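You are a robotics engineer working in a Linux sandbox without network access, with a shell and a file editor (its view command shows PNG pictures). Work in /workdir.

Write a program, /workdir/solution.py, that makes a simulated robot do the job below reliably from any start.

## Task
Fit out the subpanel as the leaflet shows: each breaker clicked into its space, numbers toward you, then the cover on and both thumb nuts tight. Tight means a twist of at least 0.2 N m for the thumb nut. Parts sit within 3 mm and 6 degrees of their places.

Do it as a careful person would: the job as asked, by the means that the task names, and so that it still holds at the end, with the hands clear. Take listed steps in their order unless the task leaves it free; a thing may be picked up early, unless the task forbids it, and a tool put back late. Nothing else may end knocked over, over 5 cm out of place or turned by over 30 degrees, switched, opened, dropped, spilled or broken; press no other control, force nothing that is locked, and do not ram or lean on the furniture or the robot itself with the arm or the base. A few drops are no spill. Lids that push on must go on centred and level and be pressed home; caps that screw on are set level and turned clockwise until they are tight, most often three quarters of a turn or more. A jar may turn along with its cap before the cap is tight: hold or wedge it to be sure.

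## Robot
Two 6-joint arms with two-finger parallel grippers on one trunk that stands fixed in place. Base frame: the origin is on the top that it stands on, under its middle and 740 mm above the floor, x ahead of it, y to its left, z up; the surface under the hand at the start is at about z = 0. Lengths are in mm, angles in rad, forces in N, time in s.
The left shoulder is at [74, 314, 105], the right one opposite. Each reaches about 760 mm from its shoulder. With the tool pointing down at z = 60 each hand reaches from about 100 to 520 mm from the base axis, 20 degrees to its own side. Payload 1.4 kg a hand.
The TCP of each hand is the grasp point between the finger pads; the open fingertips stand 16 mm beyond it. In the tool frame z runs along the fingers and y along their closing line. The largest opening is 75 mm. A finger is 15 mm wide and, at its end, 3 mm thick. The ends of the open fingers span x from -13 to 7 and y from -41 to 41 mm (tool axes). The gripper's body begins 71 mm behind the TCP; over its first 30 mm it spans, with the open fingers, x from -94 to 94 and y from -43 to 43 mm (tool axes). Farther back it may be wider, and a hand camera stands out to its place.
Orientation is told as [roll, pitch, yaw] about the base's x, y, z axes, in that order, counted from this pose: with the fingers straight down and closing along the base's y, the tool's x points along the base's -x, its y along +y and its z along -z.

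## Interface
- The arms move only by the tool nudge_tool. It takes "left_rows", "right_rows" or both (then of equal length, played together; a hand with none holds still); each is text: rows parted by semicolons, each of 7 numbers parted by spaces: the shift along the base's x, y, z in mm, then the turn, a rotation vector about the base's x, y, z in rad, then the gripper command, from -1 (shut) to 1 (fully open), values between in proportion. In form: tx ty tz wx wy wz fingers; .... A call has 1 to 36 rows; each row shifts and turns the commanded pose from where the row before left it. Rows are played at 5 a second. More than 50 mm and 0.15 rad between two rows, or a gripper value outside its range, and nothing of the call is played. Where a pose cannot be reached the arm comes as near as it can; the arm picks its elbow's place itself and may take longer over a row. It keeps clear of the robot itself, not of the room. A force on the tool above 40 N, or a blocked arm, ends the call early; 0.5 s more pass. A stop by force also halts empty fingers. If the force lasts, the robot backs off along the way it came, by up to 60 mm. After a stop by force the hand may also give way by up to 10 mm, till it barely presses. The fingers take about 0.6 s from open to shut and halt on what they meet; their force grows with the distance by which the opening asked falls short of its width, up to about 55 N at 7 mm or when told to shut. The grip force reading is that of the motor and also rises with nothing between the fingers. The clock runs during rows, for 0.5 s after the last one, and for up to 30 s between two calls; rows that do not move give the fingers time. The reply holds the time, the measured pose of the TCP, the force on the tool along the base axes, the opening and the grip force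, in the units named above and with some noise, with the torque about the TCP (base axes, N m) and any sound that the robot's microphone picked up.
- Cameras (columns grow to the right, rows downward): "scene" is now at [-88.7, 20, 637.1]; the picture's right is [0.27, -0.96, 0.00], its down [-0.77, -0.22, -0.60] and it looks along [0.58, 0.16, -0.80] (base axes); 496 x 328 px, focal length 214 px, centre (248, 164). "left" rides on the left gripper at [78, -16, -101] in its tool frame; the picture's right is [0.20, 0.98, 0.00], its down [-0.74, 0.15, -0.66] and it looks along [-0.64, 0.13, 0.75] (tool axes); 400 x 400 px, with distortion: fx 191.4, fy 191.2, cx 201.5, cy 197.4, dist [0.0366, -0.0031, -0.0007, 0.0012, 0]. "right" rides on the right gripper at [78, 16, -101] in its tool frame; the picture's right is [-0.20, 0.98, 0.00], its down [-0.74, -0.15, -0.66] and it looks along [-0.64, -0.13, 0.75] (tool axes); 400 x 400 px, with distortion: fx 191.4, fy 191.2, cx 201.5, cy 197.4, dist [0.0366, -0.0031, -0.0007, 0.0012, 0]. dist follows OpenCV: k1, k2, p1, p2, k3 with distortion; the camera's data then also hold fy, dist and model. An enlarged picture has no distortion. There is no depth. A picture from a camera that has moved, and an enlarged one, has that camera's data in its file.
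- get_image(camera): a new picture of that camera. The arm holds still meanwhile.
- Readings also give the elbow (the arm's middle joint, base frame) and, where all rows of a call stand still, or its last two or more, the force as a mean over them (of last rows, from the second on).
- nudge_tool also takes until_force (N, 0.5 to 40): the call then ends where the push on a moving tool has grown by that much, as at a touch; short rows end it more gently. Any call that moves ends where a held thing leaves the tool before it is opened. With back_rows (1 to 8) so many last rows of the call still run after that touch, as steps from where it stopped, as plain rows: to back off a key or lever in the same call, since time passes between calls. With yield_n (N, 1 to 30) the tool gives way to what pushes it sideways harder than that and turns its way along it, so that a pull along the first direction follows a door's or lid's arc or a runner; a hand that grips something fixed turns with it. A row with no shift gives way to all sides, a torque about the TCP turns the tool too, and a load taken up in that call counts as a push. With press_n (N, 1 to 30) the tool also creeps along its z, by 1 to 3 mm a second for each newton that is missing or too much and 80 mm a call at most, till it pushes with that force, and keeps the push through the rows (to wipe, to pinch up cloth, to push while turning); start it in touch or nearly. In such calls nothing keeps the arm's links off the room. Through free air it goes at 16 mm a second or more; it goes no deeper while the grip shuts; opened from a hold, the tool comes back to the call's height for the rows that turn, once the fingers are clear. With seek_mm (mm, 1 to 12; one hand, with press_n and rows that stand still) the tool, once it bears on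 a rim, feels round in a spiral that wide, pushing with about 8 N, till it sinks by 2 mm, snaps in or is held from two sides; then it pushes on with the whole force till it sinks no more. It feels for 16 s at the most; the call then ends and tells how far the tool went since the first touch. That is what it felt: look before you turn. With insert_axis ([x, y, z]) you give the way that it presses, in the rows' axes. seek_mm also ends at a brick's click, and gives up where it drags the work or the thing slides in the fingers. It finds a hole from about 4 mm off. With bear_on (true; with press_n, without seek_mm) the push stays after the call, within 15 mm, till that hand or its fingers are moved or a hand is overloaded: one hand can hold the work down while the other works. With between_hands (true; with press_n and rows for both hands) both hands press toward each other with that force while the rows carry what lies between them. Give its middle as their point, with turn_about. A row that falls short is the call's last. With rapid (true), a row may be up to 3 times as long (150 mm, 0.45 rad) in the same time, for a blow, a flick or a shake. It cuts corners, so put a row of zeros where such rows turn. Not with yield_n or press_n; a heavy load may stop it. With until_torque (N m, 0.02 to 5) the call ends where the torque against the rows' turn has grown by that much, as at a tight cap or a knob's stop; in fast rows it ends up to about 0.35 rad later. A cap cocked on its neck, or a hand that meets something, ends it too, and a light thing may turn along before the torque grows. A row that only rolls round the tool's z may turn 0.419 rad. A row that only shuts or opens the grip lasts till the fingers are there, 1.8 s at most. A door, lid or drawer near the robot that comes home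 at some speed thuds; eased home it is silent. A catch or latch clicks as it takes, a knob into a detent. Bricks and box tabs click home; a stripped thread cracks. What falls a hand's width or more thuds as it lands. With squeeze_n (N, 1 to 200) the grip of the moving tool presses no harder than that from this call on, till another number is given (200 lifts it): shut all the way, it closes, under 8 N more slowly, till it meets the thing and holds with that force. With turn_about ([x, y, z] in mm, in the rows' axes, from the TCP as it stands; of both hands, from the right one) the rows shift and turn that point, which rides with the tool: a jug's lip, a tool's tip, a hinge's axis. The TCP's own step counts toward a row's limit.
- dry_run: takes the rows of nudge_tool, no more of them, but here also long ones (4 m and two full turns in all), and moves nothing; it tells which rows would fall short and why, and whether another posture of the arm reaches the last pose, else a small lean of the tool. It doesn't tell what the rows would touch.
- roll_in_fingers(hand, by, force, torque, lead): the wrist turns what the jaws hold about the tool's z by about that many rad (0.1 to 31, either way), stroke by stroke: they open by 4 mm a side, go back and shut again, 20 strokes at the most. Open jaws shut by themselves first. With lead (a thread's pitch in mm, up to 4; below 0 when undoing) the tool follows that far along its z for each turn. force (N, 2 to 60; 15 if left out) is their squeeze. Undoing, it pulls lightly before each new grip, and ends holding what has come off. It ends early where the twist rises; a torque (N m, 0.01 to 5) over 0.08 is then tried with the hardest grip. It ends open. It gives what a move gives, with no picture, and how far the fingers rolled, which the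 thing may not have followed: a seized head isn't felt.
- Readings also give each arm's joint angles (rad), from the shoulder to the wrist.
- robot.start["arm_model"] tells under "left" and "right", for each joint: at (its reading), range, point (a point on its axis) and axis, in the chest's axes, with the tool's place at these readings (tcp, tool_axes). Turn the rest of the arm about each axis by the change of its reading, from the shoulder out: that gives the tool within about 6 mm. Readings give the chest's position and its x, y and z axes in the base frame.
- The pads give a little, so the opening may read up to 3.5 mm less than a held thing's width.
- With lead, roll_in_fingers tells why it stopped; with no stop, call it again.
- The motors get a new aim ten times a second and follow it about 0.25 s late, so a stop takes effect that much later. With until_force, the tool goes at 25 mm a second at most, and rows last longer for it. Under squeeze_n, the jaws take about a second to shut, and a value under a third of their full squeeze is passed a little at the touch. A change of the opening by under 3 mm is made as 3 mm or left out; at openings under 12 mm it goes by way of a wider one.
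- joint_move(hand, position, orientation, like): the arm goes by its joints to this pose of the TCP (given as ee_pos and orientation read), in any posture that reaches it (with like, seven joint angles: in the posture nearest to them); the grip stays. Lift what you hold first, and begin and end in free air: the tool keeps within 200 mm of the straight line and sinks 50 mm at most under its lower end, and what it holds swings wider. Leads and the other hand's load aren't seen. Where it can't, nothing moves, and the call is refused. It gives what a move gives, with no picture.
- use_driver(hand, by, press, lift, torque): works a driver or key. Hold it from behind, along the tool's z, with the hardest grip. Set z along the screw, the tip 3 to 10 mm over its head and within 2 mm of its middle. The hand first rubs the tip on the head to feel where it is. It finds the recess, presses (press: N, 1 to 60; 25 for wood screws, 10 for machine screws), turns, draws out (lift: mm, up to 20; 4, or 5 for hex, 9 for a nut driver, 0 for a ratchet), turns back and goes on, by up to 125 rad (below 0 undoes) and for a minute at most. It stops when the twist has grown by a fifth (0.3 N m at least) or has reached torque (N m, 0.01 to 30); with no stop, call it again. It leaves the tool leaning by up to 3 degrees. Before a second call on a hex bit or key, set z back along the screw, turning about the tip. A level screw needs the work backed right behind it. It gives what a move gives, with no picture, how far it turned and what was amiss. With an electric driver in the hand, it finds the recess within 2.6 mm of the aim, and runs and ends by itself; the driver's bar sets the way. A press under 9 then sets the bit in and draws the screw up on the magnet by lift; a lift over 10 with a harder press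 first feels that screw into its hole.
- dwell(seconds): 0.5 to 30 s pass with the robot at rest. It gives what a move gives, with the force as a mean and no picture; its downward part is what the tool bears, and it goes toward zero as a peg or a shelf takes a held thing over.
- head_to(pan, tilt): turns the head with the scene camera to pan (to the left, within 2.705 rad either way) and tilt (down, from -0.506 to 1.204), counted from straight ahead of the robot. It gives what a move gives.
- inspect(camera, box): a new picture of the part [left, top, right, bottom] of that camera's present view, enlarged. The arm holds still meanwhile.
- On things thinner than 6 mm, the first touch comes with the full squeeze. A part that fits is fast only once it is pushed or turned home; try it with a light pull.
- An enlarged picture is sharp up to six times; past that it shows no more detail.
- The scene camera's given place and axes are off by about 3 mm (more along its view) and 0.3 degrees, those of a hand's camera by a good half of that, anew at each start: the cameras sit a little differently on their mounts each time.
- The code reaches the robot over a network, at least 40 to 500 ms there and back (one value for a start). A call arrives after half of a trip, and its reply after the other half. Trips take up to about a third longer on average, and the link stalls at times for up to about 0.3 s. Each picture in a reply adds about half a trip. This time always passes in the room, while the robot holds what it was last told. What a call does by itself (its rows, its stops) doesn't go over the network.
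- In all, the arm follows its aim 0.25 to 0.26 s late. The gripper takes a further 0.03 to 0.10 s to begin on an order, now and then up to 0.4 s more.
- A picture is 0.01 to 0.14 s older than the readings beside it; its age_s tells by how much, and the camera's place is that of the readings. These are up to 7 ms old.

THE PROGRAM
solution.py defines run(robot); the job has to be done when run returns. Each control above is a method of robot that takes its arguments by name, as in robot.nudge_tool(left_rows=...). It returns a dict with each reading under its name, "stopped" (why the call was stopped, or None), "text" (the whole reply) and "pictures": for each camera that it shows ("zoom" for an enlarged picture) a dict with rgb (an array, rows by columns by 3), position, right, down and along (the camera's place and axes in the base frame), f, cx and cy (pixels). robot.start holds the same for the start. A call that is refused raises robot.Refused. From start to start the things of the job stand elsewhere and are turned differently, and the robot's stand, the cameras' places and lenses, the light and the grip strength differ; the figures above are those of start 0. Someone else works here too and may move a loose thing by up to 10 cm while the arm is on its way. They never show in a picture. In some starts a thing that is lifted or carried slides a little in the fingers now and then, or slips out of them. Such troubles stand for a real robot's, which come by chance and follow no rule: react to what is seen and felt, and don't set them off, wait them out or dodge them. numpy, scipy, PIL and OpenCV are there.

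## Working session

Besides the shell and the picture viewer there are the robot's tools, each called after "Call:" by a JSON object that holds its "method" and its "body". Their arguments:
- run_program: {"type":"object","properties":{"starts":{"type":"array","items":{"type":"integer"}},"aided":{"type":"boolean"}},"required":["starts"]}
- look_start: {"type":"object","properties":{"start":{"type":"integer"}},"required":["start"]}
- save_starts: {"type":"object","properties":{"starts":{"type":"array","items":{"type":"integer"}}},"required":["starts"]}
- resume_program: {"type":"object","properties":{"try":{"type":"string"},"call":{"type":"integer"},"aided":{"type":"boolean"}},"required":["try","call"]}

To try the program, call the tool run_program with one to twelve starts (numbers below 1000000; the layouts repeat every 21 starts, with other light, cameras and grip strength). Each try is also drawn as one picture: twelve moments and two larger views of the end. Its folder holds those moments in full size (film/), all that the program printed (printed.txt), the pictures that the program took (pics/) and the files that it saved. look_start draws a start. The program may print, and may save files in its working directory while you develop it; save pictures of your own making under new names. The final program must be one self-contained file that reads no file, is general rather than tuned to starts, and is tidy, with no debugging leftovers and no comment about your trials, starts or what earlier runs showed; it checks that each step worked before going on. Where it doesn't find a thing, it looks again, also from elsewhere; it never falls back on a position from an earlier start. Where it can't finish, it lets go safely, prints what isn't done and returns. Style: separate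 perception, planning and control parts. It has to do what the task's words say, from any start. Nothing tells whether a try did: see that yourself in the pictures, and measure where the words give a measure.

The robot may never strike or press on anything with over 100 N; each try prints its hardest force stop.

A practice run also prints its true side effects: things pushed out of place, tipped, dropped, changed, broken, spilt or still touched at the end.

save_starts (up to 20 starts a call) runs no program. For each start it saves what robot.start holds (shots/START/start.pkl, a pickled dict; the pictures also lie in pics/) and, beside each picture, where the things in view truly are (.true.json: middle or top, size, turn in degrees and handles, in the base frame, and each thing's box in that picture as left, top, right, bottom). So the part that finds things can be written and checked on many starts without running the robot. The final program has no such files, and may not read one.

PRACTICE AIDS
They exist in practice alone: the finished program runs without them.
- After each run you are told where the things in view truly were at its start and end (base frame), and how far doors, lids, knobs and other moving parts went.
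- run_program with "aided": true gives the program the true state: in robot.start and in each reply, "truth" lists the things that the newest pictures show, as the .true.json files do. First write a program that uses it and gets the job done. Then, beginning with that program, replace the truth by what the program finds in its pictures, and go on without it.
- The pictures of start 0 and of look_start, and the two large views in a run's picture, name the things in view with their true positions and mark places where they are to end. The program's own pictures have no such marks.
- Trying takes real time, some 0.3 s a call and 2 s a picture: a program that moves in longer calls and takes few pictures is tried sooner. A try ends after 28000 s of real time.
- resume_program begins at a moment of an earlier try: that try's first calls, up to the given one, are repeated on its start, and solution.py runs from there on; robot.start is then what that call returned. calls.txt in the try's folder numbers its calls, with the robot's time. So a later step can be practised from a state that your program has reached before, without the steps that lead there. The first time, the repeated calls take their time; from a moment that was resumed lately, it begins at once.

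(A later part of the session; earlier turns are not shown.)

View /tmp/m.png

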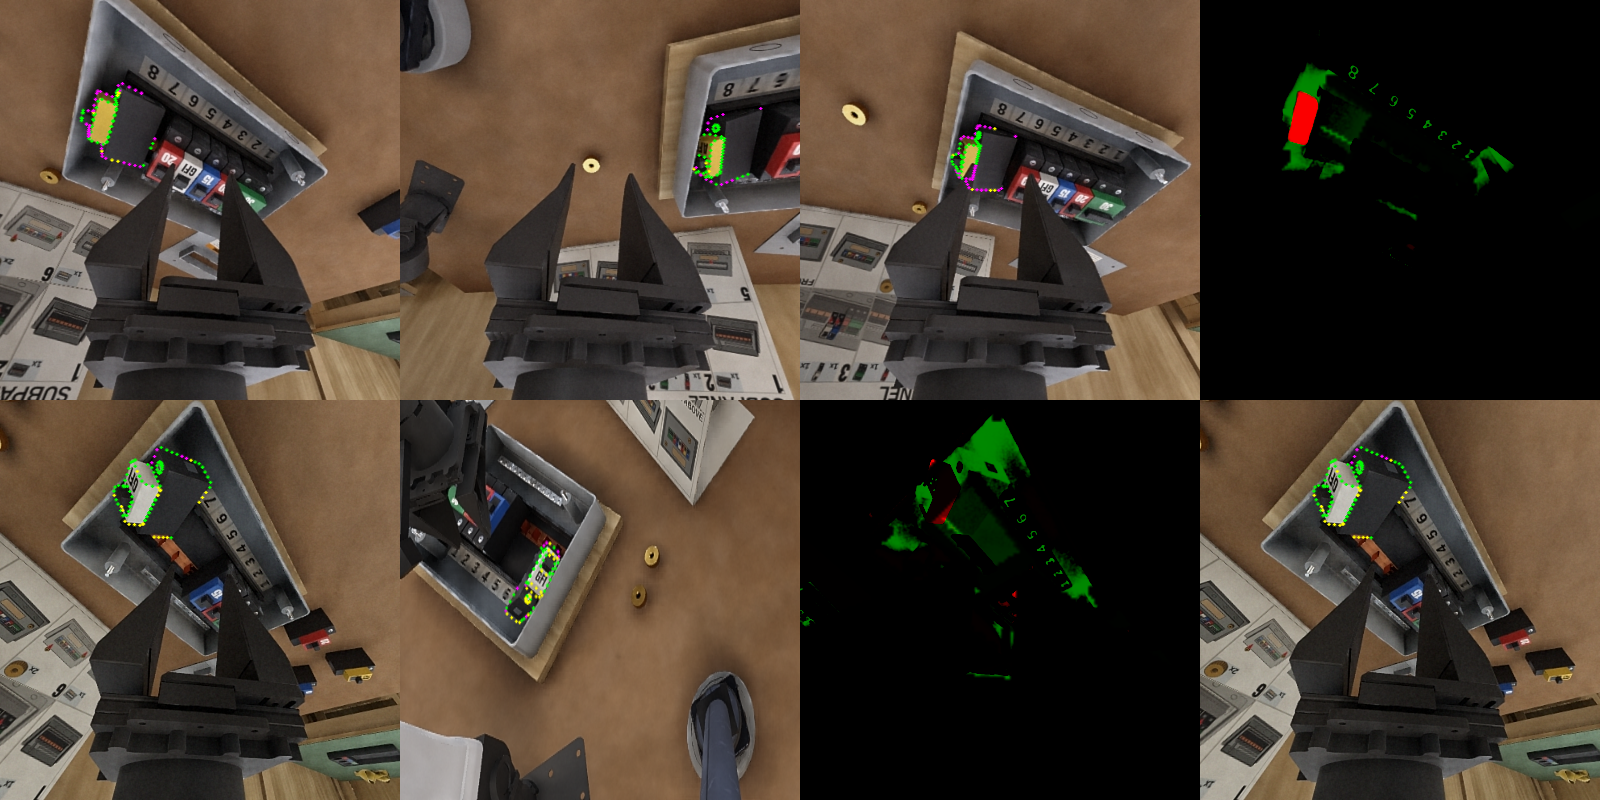

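```bash
cd /workdir && cat build.sh && wc -l src/*.py
```

```text
#!/bin/bash
# ./build.sh [state.pkl] [exp.py]
cd /workdir; cat src/kin.py src/dbg.py src/cam.py src/fit.py src/models.py src/find.py src/fallen.py src/eyes.py src/plan.py src/arm.py src/job.py src/harness.py > solution.py
for f in "$@"; do case $f in *.pkl) echo "RESUME = '$(base64 -w0 $f)'" >> solution.py;; *) cat $f >> solution.py;; esac; done
python3 -c "import solution"
   208 src/arm.py
    52 src/cam.py
     8 src/dbg.py
   168 src/eyes.py
   106 src/fallen.py
   195 src/find.py
   272 src/fit.py
    49 src/harness.py
   547 src/job.py
   117 src/kin.py
   108 src/models.py
   354 src/plan.py
  2184 total
```

```bash
cd /workdir && cat src/kin.py src/dbg.py src/cam.py src/fit.py src/models.py
```

```text
import numpy as np
from scipy.spatial.transform import Rotation

UP = np.array([0.0, 0.0, 1.0])
TOOL_DOWN = np.diag([-1.0, 1.0, -1.0])


def rot(vector):
    return Rotation.from_rotvec(vector).as_matrix()


def rotvec(matrix):
    return Rotation.from_matrix(matrix).as_rotvec()


def pose(rotation=None, position=(0.0, 0.0, 0.0)):
    T = np.eye(4)
    if rotation is not None:
        T[:3, :3] = rotation
    T[:3, 3] = position
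    return T


def inv(T):
    return pose(T[:3, :3].T, -T[:3, :3].T @ T[:3, 3])


def apply(T, points):
    return np.asarray(points, float) @ T[:3, :3].T + T[:3, 3]


def flat_pose(x, y, yaw, z=0.0):
    return pose(rot(UP * yaw), (x, y, z))


def yaw_of(T):
    return np.arctan2(T[1, 0], T[0, 0])


def level(T):
    return flat_pose(*T[:2, 3], yaw_of(T))


def wrap(angle):
    return (angle + np.pi) % (2 * np.pi) - np.pi


class Kinematics:
    """Forward and inverse kinematics of one arm, as its motors read it."""

    JOINTS = [0, 1, 3, 4, 5, 6]

    def __init__(self, model, chest):
        at = np.array(model["at"])[self.JOINTS]
        self.limits = np.array(model["range"])[self.JOINTS]
        self.points = np.array(model["point"])[self.JOINTS] + chest
        self.axes = np.array(model["axis"])[self.JOINTS]
        self.axes /= np.linalg.norm(self.axes, axis=1)[:, None]
        tool = Rotation.from_matrix(np.array(model["tool_axes"]).T).as_matrix()
        self.tool = pose(tool, np.array(model["tcp"]) + chest)
        self.points, self.axes, self.tool = self.chain(-at)
        self.base = self.points[0] * [1, 1, 0]
        self.signs = np.sign([self.axes[0, 2], self.axes[4, 0]])
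        wrist = np.array([self.points[5, 0], self.points[4, 1], self.points[4, 2]])
        self.wrist = apply(inv(self.tool), wrist)
        self.shoulder = (self.points[1] - self.base)[[0, 2]]
        self.upper = self.points[2, 2] - self.points[1, 2]
        fore = self.points[3] - self.points[2]
        self.fore, self.fore_bend = np.hypot(fore[0], fore[2]), np.arctan2(fore[0], fore[2])
        self.neck = wrist[2] - self.points[3, 2]

    def links(self, q):
        """How far each link has been carried from its place at zero angles, for one or many sets of angles."""
        q = np.asarray(q, float)
        R = rot((self.axes * q[..., None]).reshape(-1, 3)).reshape(*q.shape, 3, 3)
        T = np.zeros((*q.shape, 4, 4))
        T[..., :3, :3], T[..., 3, 3] = R, 1
        T[..., :3, 3] = self.points - (R @ self.points[..., None])[..., 0]
        for j in range(1, 6):
            T[..., j, :, :] = T[..., j - 1, :, :] @ T[..., j, :, :]
        return T

    def chain(self, q):
        """Points and axes of the joints, and the tool's pose, at the angles q."""
        T = self.links(q)
        points = (T[:, :3, :3] @ self.points[..., None])[..., 0] + T[:, :3, 3]
        return points, (T[:, :3, :3] @ self.axes[..., None])[..., 0], T[5] @ self.tool

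    def forward(self, q):
        return self.links(q)[..., 5, :, :] @ self.tool

    def jacobian(self, q, point=None):
        """Shift of a point of the tool (mm, the TCP if none is given) and turn of the tool per joint angle."""
        points, axes, T = self.chain(q)
        return np.c_[np.cross(axes, (T[:3, 3] if point is None else point) - points), axes].T

    def inverse(self, T):
        """Elbow-up joint angles for a tool pose and their margin to the limits (below 0: out of reach)."""
        w = apply(T, self.wrist) - self.base
        azimuth = np.arctan2(w[1], w[0])
        R = rot(-UP * azimuth) @ T[:3, :3]
        z = R[:, 2]
        pitch = np.arctan2(z[0], z[2]) % (2 * np.pi)
        reach = np.array([np.hypot(w[0], w[1]), w[2]]) - self.neck * np.array([np.sin(pitch), np.cos(pitch)])
        reach -= self.shoulder
        span = np.linalg.norm(reach)
        cosine = (span ** 2 - self.upper ** 2 - self.fore ** 2) / (2 * self.upper * self.fore)
        bend = np.arccos(np.clip(cosine, -1, 1))
        q2 = np.arctan2(*reach) - np.arctan2(self.fore * np.sin(bend), self.upper + self.fore * np.cos(bend))
        q3 = bend - self.fore_bend
        q5 = np.arccos(np.clip(self.signs[1] * z[1], -1, 1))
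        rest = rot([-self.signs[1] * q5, 0, 0]) @ rot([0, -pitch, 0]) @ R @ self.tool[:3, :3].T
        q = np.array([self.signs[0] * azimuth, q2, q3, pitch - q2 - q3, q5, np.arctan2(rest[0, 2], rest[0, 0])])
        return q, min(self.margin(q), (self.upper + self.fore - span) / 30)

    def margin(self, q):
        return min((q - self.limits[:, 0]).min(), (self.limits[:, 1] - q).min())
np.set_printoptions(precision=1,suppress=True,linewidth=160)
def dg(t): return np.r_[t[:3],np.degrees(t[3:])]
def odd(reply):
    return {k:v for k,v in reply.items() if not k.startswith(('left_','right_','chest','head','left j','right j')) and k not in('text','pictures','truth','time_s','arm_model','age_s','camera','stops so far') and not k.startswith("stopped in") and v != "" and v is not None}
def desc(g):
    z=g.T[:3,2]; y=g.held[:3,1]; sk=np.linalg.norm(rotvec(g.T[:3,:3]@g.held[:3,:3].T))
    return ('A' if abs(y[1])>.7 else 'B')+f'{np.arccos(-z[2])*np.sign(-g.T[2,0]):.1f}'+(f's{sk:.1f}' if sk>.01 else '')
LOG = []
import cv2


class View:
    """A picture with the camera that took it."""

    def __init__(self, picture):
        self.rgb = picture["rgb"]
        axes = np.array([picture["right"], picture["down"], picture["along"]], float).T
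        self.T = pose(Rotation.from_matrix(axes).as_matrix(), picture["position"])
        self.f = np.array([picture["f"], picture.get("fy", picture["f"])], float)
        self.centre = np.array([picture["cx"], picture["cy"]], float) - 0.5
        self.dist = np.array(picture.get("dist", np.zeros(5)), float)
        self.size = np.array(self.rgb.shape[1::-1])
        self.blurs = {}
        light = cv2.GaussianBlur(self.rgb.max(2).astype(np.float32), (0, 0), 10)
        self.gain = np.clip(110 / (light[..., None] + 5), 1, 4)

    def blurred(self, sigma):
        if sigma not in self.blurs:
            self.blurs[sigma] = cv2.GaussianBlur(self.rgb.astype(np.float32), (0, 0), sigma)
        return self.blurs[sigma]

    def lit(self, sigma):
        """The blurred picture with its shadows brightened."""
        return self.blurred(sigma) * self.gain

    def pixels(self, local):
        """Pixels of points given in the camera's own frame."""
        n = local[..., :2] / np.maximum(local[..., 2:], 1e-3)
        if self.dist.any():
            k1, k2, p1, p2, _ = self.dist
            x, y = n[..., 0], n[..., 1]
            r2 = np.minimum(x * x + y * y, 4.0)
            gain = 1 + k1 * r2 + k2 * r2 * r2
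            n = np.stack([x * gain + 2 * p1 * x * y + p2 * (r2 + 2 * x * x),
                          y * gain + 2 * p2 * x * y + p1 * (r2 + 2 * y * y)], -1)
        return n * self.f + self.centre

    def project(self, points):
        return self.pixels(apply(inv(self.T), points))

    def rays(self, pixels):
        n = (np.asarray(pixels, float).reshape(-1, 2) - self.centre) / self.f
        if self.dist.any():
            n = cv2.undistortPoints(n[:, None], np.eye(3), self.dist)[:, 0]
        return np.c_[n, np.ones(len(n))] @ self.T[:3, :3].T

    def ground(self, pixels, z):
        """Where the pixels' rays meet the level plane at height z."""
        rays = self.rays(pixels)
        return self.T[:3, 3] + rays * ((z - self.T[2, 3]) / rays[:, 2:])
from copy import copy
from scipy.spatial import ConvexHull


class Solid:
    """A convex piece of one colour. Colour None: it only hides things. Traced False: its edges aren't used.
    Shiny: it may look lighter or darker than what is beside it."""

    def __init__(self, vertices, colour, traced=True, shiny=False):
        self.vertices, self.shiny = np.array(vertices, float), shiny
        self.colour = None if colour is None else np.array(colour, float)
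        hull = ConvexHull(self.vertices)
        _, first, face = np.unique(hull.equations.round(4) + 0.0, axis=0, return_index=True, return_inverse=True)
        self.planes = hull.equations[first]
        self.edges = sorted({tuple(sorted(np.delete(corners, k)))
                             for i, corners in enumerate(hull.simplices) for k in range(3)
                             if traced and colour is not None and face[i] != face[hull.neighbors[i, k]]})
        self.middle = self.vertices.mean(0)
        self.radius = np.linalg.norm(self.vertices - self.middle, axis=1).max()

    def moved(self, T):
        solid = copy(self)
        solid.vertices, solid.middle, solid.planes = apply(T, self.vertices), apply(T, self.middle), self.planes @ inv(T)
        return solid

    def hit(self, origin, rays):
        """Distance along each unit ray to the surface (inf: missed) and the face that it meets."""
        slope = rays @ self.planes[:, :3].T
        height = self.planes[:, :3] @ origin + self.planes[:, 3]
        t = -height / np.where(np.abs(slope) < 1e-9, 1e-9, slope)
        entering = np.where(slope <= -1e-9, t, -np.inf)
        near, far = entering.max(1), np.where(slope > -1e-9, t, np.inf).min(1)
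        return np.where((near < far) & (near > 0), near, np.inf), entering.argmax(1)


def box(x, y, z, colour, traced=True):
    return Solid([(a, b, c) for a in x for b in y for c in z], colour, traced)


def cylinder(x, y, radius, z, colour, sides=16, shiny=False):
    angles = np.arange(sides) * 2 * np.pi / sides
    radius *= 2 / (1 + np.cos(np.pi / sides))
    return Solid([(x + radius * np.cos(a), y + radius * np.sin(a), c) for a in angles for c in z], colour, shiny=shiny)


def cast(origin, rays, scene):
    """Distance and shaded colour (nan: unknown) that each unit ray meets in a list of (solids, pose)."""
    depth, colour = np.full(len(rays), np.inf), np.full((len(rays), 3), np.nan)
    for solids, T in scene:
        start, local = apply(inv(T), origin), rays @ T[:3, :3]
        for solid in solids:
            offset = solid.middle - start
            near = np.flatnonzero(offset @ offset - (local @ offset) ** 2 < solid.radius ** 2)
            if not len(near):
                continue
            t, face = solid.hit(start, local[near])
            nearer = t < depth[near]
            near = near[nearer]
            depth[near] = t[nearer]
            if solid.colour is None:
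                colour[near] = np.nan
            else:
                upward = solid.planes[face[nearer], :3] @ T[2, :3]
                colour[near] = (0.68 + 0.32 * np.maximum(upward, 0))[:, None] * solid.colour
    return depth, colour


def unit(v):
    return v / np.maximum(np.linalg.norm(v, axis=-1, keepdims=True), 1e-9)


class Outline:
    """The edges of a thing that a view should show, with the step in colour across each of them."""

    def __init__(self, view, solids, T, others, spacing=5.0, border=3):
        self.view, origin = view, view.T[:3, 3]
        ends = np.array([s.vertices[list(e)] for s in solids for e in s.edges])
        depth = np.maximum(np.linalg.norm(apply(T, ends.mean(1)) - origin, axis=1), 60)
        length = np.linalg.norm(ends[:, 1] - ends[:, 0], axis=1) * view.f[0] / depth
        count = np.round(length / spacing).astype(int).clip(1, 120) * (length > 0.8)
        edge = np.repeat(np.arange(len(ends)), count)
        share = np.concatenate([(np.arange(n) + 0.5) / n for n in count if n] or [[]])
        points = ends[edge, 0] + share[:, None] * (ends[edge, 1] - ends[edge, 0])
        self.points, self.tangents = points, unit(ends[edge, 1] - ends[edge, 0])
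        self.edge, self.shiny = edge, np.array([s.shiny for s in solids for _ in s.edges])[edge]
        uv, normal, depth = self.project(T)
        keep = (depth > 20) & (uv > border).all(1) & (uv < view.size - 1 - border).all(1)
        self.contrast = np.zeros((len(points), 3))
        self.select(keep)
        if not keep.any():
            return
        uv, normal = uv[keep], normal[keep]
        towards = apply(T, self.points) - origin
        sides = [unit(view.rays(uv + k * normal)) for k in (-0.9, 0.9, -4, 4)]
        depth, colour = cast(origin, np.concatenate([unit(towards)] + sides), [(solids, T)] + others)
        depth, colour = depth.reshape(5, -1), colour.reshape(5, -1, 3)
        self.contrast = colour[2] - colour[1]
        self.select((depth[0] > np.linalg.norm(towards, axis=1) - 0.5) & np.isfinite(colour[1:]).all((0, 2))
                    & (np.linalg.norm(np.nan_to_num(self.contrast), axis=1) > 30))

    def select(self, keep):
        for name in ("points", "tangents", "contrast", "edge", "shiny"):
            setattr(self, name, getattr(self, name)[keep])

    def __len__(self):
        return len(self.points)

    def project(self, T):
        """Pixels, normals in the picture and depths of the edge points."""
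        local = inv(self.view.T) @ T
        points = apply(local, self.points)
        uv = self.view.pixels(points)
        along = unit(self.view.pixels(points + 0.5 * self.tangents @ local[:3, :3].T) - uv)
        return uv, along[:, ::-1] * [-1, 1], points[:, 2]

    def scores(self, poses, T, blur, most=160):
        """How well the picture, blurred by so many pixels, agrees with each of many poses near T."""
        pick = np.linspace(0, len(self) - 1, min(most, len(self))).astype(int)
        normal = self.project(T)[1][pick]
        local = inv(self.view.T) @ poses
        uv = self.view.pixels(self.points[pick] @ local[:, :3, :3].transpose(0, 2, 1) + local[:, None, :3, 3])
        image = self.view.lit(blur)
        step = sample(image, uv + blur * normal) - sample(image, uv - blur * normal)
        size = np.linalg.norm(self.contrast[pick], axis=1)
        agreed, alien = compare(step, self.contrast[pick], self.shiny[pick])
        return (np.tanh((agreed - 0.7 * alien) / (0.25 * size + 8)) * np.sqrt(size)).sum(1) / np.sqrt(size).sum()

    def match(self, T, reach):
        """For each edge point: the normal, the pixel of the best step within reach, and that step's weight."""
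        uv, normal, _ = self.project(T)
        stride = max(0.5, reach / 10)
        offsets = np.arange(-np.ceil(reach / stride) - 1, np.ceil(reach / stride) + 1.1) * stride
        image, half = self.view.lit(0.7 if reach < 9 else 1.3), max(1.0, stride)
        line = uv[:, None] + offsets[:, None] * normal[:, None]
        step = sample(image, line + half * normal[:, None]) - sample(image, line - half * normal[:, None])
        agreed, alien = compare(step, self.contrast[:, None], self.shiny[:, None])
        strength = np.tanh((agreed - 0.5 * alien) / (0.2 * np.linalg.norm(self.contrast, axis=1)[:, None] + 5))
        peak = (agreed[:, 1:-1] >= agreed[:, :-2]) & (agreed[:, 1:-1] > agreed[:, 2:])
        merit = np.where(peak, strength[:, 1:-1], -1) * np.exp(-0.5 * (offsets[1:-1] / reach) ** 2)
        rows, best = np.arange(len(uv)), merit.argmax(1) + 1
        before, at, after = (agreed[rows, best + k] for k in (-1, 0, 1))
        shift = offsets[best] + stride * np.clip(0.5 * (after - before) / np.maximum(2 * at - before - after, 1e-6), -1, 1)
        weight = np.where(peak[rows, best - 1], np.clip(strength[rows, best] * 1.6 - 0.25, 0, 1), 0)
        weight *= (uv > 1).all(1) & (uv < self.view.size - 2).all(1)
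        return normal, uv + shift[:, None] * normal, weight

    def support(self, T, tolerance=1.2):
        """The share of the edge points that the picture confirms."""
        if not len(self):
            return 0.0
        normal, found, weight = self.match(T, 2 * tolerance)
        miss = ((found - self.project(T)[0]) * normal).sum(1)
        size = np.sqrt(np.linalg.norm(self.contrast, axis=1))
        return float((weight * np.exp(-0.5 * (miss / tolerance) ** 2) * size).sum() / size.sum())


def compare(step, contrast, shiny):
    """The parts of steps in colour that do and don't agree with the expected ones."""
    direction = np.where(shiny[..., None], unit(step), unit(contrast))
    agreed = (step * direction).sum(-1)
    return agreed, np.linalg.norm(step - agreed[..., None] * direction, axis=-1)


def sample(image, uv):
    uv = uv.astype(np.float32)
    return cv2.remap(image, uv[..., 0], uv[..., 1], cv2.INTER_LINEAR, borderMode=cv2.BORDER_REPLICATE)


def nudged(T, twist):
    """The pose shifted (mm) and turned (rad) in its own frame."""
    return T @ pose(rot(twist[3:]), twist[:3])


def twist_between(A, B):
    D = inv(A) @ B
    return np.r_[D[:3, 3], rotvec(D[:3, :3])]


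def skew(v):
    return np.cross(np.eye(3), v)


def carried(cov, T):
    """The covariance of a frame's twist, told in another frame that lies at T in it."""
    R = T[:3, :3].T
    A = np.block([[R, -R @ skew(T[:3, 3])], [np.zeros((3, 3)), R]])
    return A @ cov @ A.T


def spread(shift, turn):
    """A twist's covariance from its deviations in mm and degrees."""
    return np.diag(np.r_[np.ones(3) * shift, np.radians(np.ones(3) * turn)] ** 2)


def refine(outlines, T, prior, cov, reaches):
    """Pull the pose onto the edges in the pictures, held by a prior. Gives the pose and its covariance."""
    stiffness, steps = np.linalg.inv(cov), np.diag([0.1] * 3 + [0.001] * 3)
    H = stiffness
    for reach in reaches:
        rows = []
        for outline in outlines:
            normal, found, weight = outline.match(T, reach)
            uv = outline.project(T)[0]
            J = np.stack([((outline.view.project(apply(nudged(T, d), outline.points)) - uv) * normal).sum(1) / d.sum()
                          for d in steps], 1)
            alike = np.bincount(outline.edge)[outline.edge]
            rows.append(np.c_[J, ((found - uv) * normal).sum(1), weight / np.sqrt(1 + alike / 2)])
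        rows = np.concatenate(rows)
        J, miss, weight = rows[:, :6], rows[:, 6], rows[:, 7]
        twist, away = np.zeros(6), twist_between(prior, T)
        for width in (0.8, 0.5, 0.3, 0.25):
            scale = max(0.55, width * reach)
            w = weight / (1 + ((miss - J @ twist) / scale) ** 2) ** 2 / max(0.7, reach / 4) ** 2
            H = stiffness + J.T @ (J * w[:, None])
            twist = np.linalg.solve(H, J.T @ (w * miss) - stiffness @ away)
        T = nudged(T, twist)
    return T, np.linalg.inv(H)


class Fit:
    """A thing's pose as found in pictures: its covariance, and how many of its edges were confirmed."""

    def __init__(self, T, cov, support, count):
        self.T, self.cov, self.support, self.count = T, cov, support, count


def settle(views, solids, T, prior, cov, others, reach=6.0):
    """The fit that is reached from the pose T. others(T) lists what else is there."""
    for reaches in ((reach, reach * 0.7, reach * 0.5), (3.0, 2.0, 2.0)):
        outlines = [o for o in (Outline(view, solids, T, others(T)) for view in views) if len(o) > 5]
        if not outlines:
            return Fit(prior, cov, 0.0, 0)
        T, found_cov = refine(outlines, T, prior, cov, reaches)
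    count = sum(len(o) for o in outlines)
    return Fit(T, found_cov, sum(o.support(T) * len(o) for o in outlines) / count, count)


def locate(views, solids, prior, cov, others, tries=4):
    """Search the first view for the thing round a prior pose, and fit the best finds to all views."""
    outline = Outline(views[0], solids, prior, others(prior), border=-15)
    if len(outline) < 8:
        return Fit(prior, cov, 0.0, 0)
    random = np.random.default_rng(0)
    twists = random.standard_normal((2500, 6)) @ np.linalg.cholesky(cov).T * 1.2
    twists[0] = 0
    marks = outline.points[np.linspace(0, len(outline) - 1, 12).astype(int)]

    def posed(twists):
        poses = np.tile(np.eye(4), (len(twists), 1, 1))
        poses[:, :3, :3], poses[:, :3, 3] = rot(twists[:, 3:]), twists[:, :3]
        poses = prior @ poses
        return poses, views[0].project(marks @ poses[:, :3, :3].transpose(0, 2, 1) + poses[:, None, :3, 3])

    poses, uv = posed(twists)
    doubt = np.median(np.linalg.norm(uv - uv[0], axis=2))
    blur = 1.5 if doubt < 6 else 2.5 if doubt < 14 else 4.0
    score = outline.scores(poses, prior, blur)
    parents = twists[np.argsort(-score)[:40]]
    twists = np.concatenate([parents, np.repeat(parents, 40, 0) + 0.25 * twists[:1600]])
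    poses, uv = posed(twists)
    stiffness = np.linalg.inv(cov)
    score = outline.scores(poses, prior, max(1.5, blur * 0.7)) - 0.002 * ((twists @ stiffness) * twists).sum(1)
    fits = []
    while len(fits) < tries and score.max() > -1:
        best = score.argmax()
        score[np.linalg.norm(uv - uv[best], axis=2).mean(1) < 2 * blur] = -9
        fits.append(settle(views, solids, poses[best], prior, cov, others, 2 * blur + 1))

    def merit(fit):
        away = twist_between(prior, fit.T)
        return fit.support - 0.003 * away @ stiffness @ away
    return max(fits, key=merit)
WOOD, STEEL, BLACK, BRASS = (140, 100, 72), (155, 155, 158), (48, 46, 48), (185, 140, 45)
PAINT = {"red": (190, 45, 40), "green": (45, 125, 60), "blue": (45, 80, 165),
         "yellow": (205, 165, 40), "white": (205, 200, 195)}
PITCH, SEAT_Z, RIM_Z, STUD_Z = 25.4, 26.0, 74.0, 90.0
SHOULDER_Z, BOSS_Z, FULL_GAP = 46.2, 62.4, 75.0
TIGHT_Z, THREAD_Z = 77.0, 83.0
STUDS = [(-108.0, -70.0), (85.0, 70.0)]


def panel_solids():
    solids = [box((-155, 155), (-107, 107), (0, 18), (172, 142, 95)),
              box((-134, 134), (-94, 94), (18, 21), (100, 100, 104), False),
              box((-108, 108), (-39, 39), (21, 26), (58, 56, 58), False),
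              box((-104.1, 104.1), (9, 27.2), (25.9, 26.4), (195, 105, 58)),
              box((-101.3, 101.3), (-66.9, -48.6), (21, 22.1), (170, 166, 162)),
              box((-115, 49.5), (66.1, 76.1), (21, 33.5), (175, 172, 172))]
    for s in (-1, 1):
        solids += [box((s * 134.7, s * 132.1), (-89, 89), (18, RIM_Z), STEEL),
                   box((-129, 129), (s * 94.8, s * 92.2), (18, RIM_Z), STEEL),
                   box((-108, 108), (s * 39, s * 41.9), (21, 36.8), BLACK, s < 0)]
        solids += [box((s * 128.5, s * 135), (t * 88.5, t * 95), (18, RIM_Z), None) for t in (-1, 1)]
    for x in (np.arange(8) - 3.5) * PITCH:
        solids.append(box((x - 0.6, x + 0.6), (12.1, 24.1), (26.4, 43), (150, 62, 32)))
    for x in (np.arange(7) - 3) * PITCH:
        solids.append(box((x - 0.5, x + 0.5), (-66.8, -48.7), (22, 22.12), (115, 112, 110)))
    for x, y in STUDS:
        solids += [cylinder(x, y, 8.1, (21, 74.4), STEEL), cylinder(x, y, 2.8, (74.4, STUD_Z), (235, 232, 230), 8)]
    return solids


def breaker_solids(colour):
    extra = PITCH / 2 if colour == "green" else 0.0
    w = 12 + extra
    return [box((-w, w), (-38, 38), (0, SHOULDER_Z), BLACK),
            box((-w, w), (-22, 22), (SHOULDER_Z, BOSS_Z), PAINT[colour]),
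            box((3.8 - w, w - 3.8), (-2.8, 18.3), (61, BOSS_Z + 0.1), BLACK),
            box((5 - w, w - 5), (-0.4, 7.9), (BOSS_Z, 71), BLACK)] + [
        cylinder(x, -30.2, 3.6, (SHOULDER_Z, 47), (170, 168, 168), 8) for x in sorted({extra, -extra})]


def cover_solids():
    solids = [box((-45, 85), (-82, -58), (2, 3.1), (205, 198, 188)), box((-45, 85), (-58, -42), (2, 3.1), (215, 130, 35))]
    for s in (-1, 1):
        solids += [box((-135, 135), (s * 23.6, s * 95), (0, 3), STEEL), box((s * 103.2, s * 135), (-23.7, 23.7), (0, 3), STEEL),
                   box((s * 103.2, s * 106.1), (-26.5, 26.5), (3, 20.8), STEEL),
                   box((-103.2, 103.2), (s * 23.6, s * 26.5), (3, 20.8), STEEL)]
    return solids + [cylinder(x, y, 4.1, (2, 3.05), (70, 55, 45), 12) for x, y in STUDS]


def nut_solids():
    return [cylinder(0, 0, 12.5, (4.8, 16), BRASS, 24, True), cylinder(0, 0, 4.4, (15, 16.05), (60, 35, 15), 16, True)]


def stud_solids():
    return [cylinder(0, 0, 3, (RIM_Z, STUD_Z - 1), STEEL, 16, True), cylinder(0, 0, 2.05, (RIM_Z, STUD_Z), (235,) * 3, 12, True)]


def leaflet_solids():
    return [Solid([(x, y + d, z) for x in (-211, 211) for y, z in ((-95, 0), (54, 265)) for d in (0, 2)], (170, 160, 145))]


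def gripper_solids(gap):
    """What the gripper hides from its own camera, in the tool frame."""
    finger = [(-13, 0, 17), (4, 0, 17), (-13, 4, 17), (4, 4, 17), (-15, 0, 0), (9, 0, 0), (-15, 8, 0), (9, 8, 0),
              (-60, 0, -71), (25, 0, -71), (-60, 45, -71), (25, 45, -71)]
    return [Solid([(x, s * (gap / 2 + y), z) for x, y, z in finger], None) for s in (-1, 1)] + [
        box((-90, 10), (-94, 94), (-130, -68), None)]


TABLE = [box((-1500, 1500), (-1500, 1500), (-50, 0), WOOD, False)]
SOLIDS = {"panel": panel_solids(), "cover": cover_solids(), "nut": nut_solids(), "leaflet": leaflet_solids(),
          **{colour: breaker_solids(colour) for colour in PAINT}}


def rest_poses(kind):
    """The ways in which a thing can lie on the table, upright first; a breaker also on its sides and ends."""
    poses = [np.eye(4)]
    for turn in ([0, 1, 0], [0, -1, 0], [1, 0, 0], [-1, 0, 0]) if kind in PAINT else ():
        R = rot(np.pi / 2 * np.array(turn))
        poses.append(pose(R, -R @ [0, 0, 56] * [1, 1, 0] - UP * (SOLIDS[kind][0].vertices @ R[2]).min()))
    return poses


RESTS = {kind: rest_poses(kind) for kind in SOLIDS}


def rest_of(kind, T):
    return max(RESTS[kind], key=lambda rest: rest[2, :3] @ T[2, :3])


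def rested(kind, T):
    """The nearest pose in which the thing rests on the table."""
    rest = rest_of(kind, T)
    return level(T @ inv(rest)) @ rest


def upright(T):
    return T[2, 2] > 0.9


def capsule(a, b, radius):
    corners = np.array([(x, y, z) for x in (-1, 0, 1) for y in (-1, 0, 1) for z in (-1, 0, 1) if x or y or z])
    return Solid(np.concatenate([end + radius * unit(corners) for end in (a, b)]), None)


MAST = [cylinder(2, 0, 56, (0, 25), None), box((-38, 38), (-38, 38), (0, 110), None),
        capsule(np.array([0.0, 0, 90]), np.array([-140.0, 0, 500]), 22)]
FOOT = [box((-42, 42), (-103, 103), (0, 22), None), cylinder(0, 0, 50, (0, 150), None, 8)]
```

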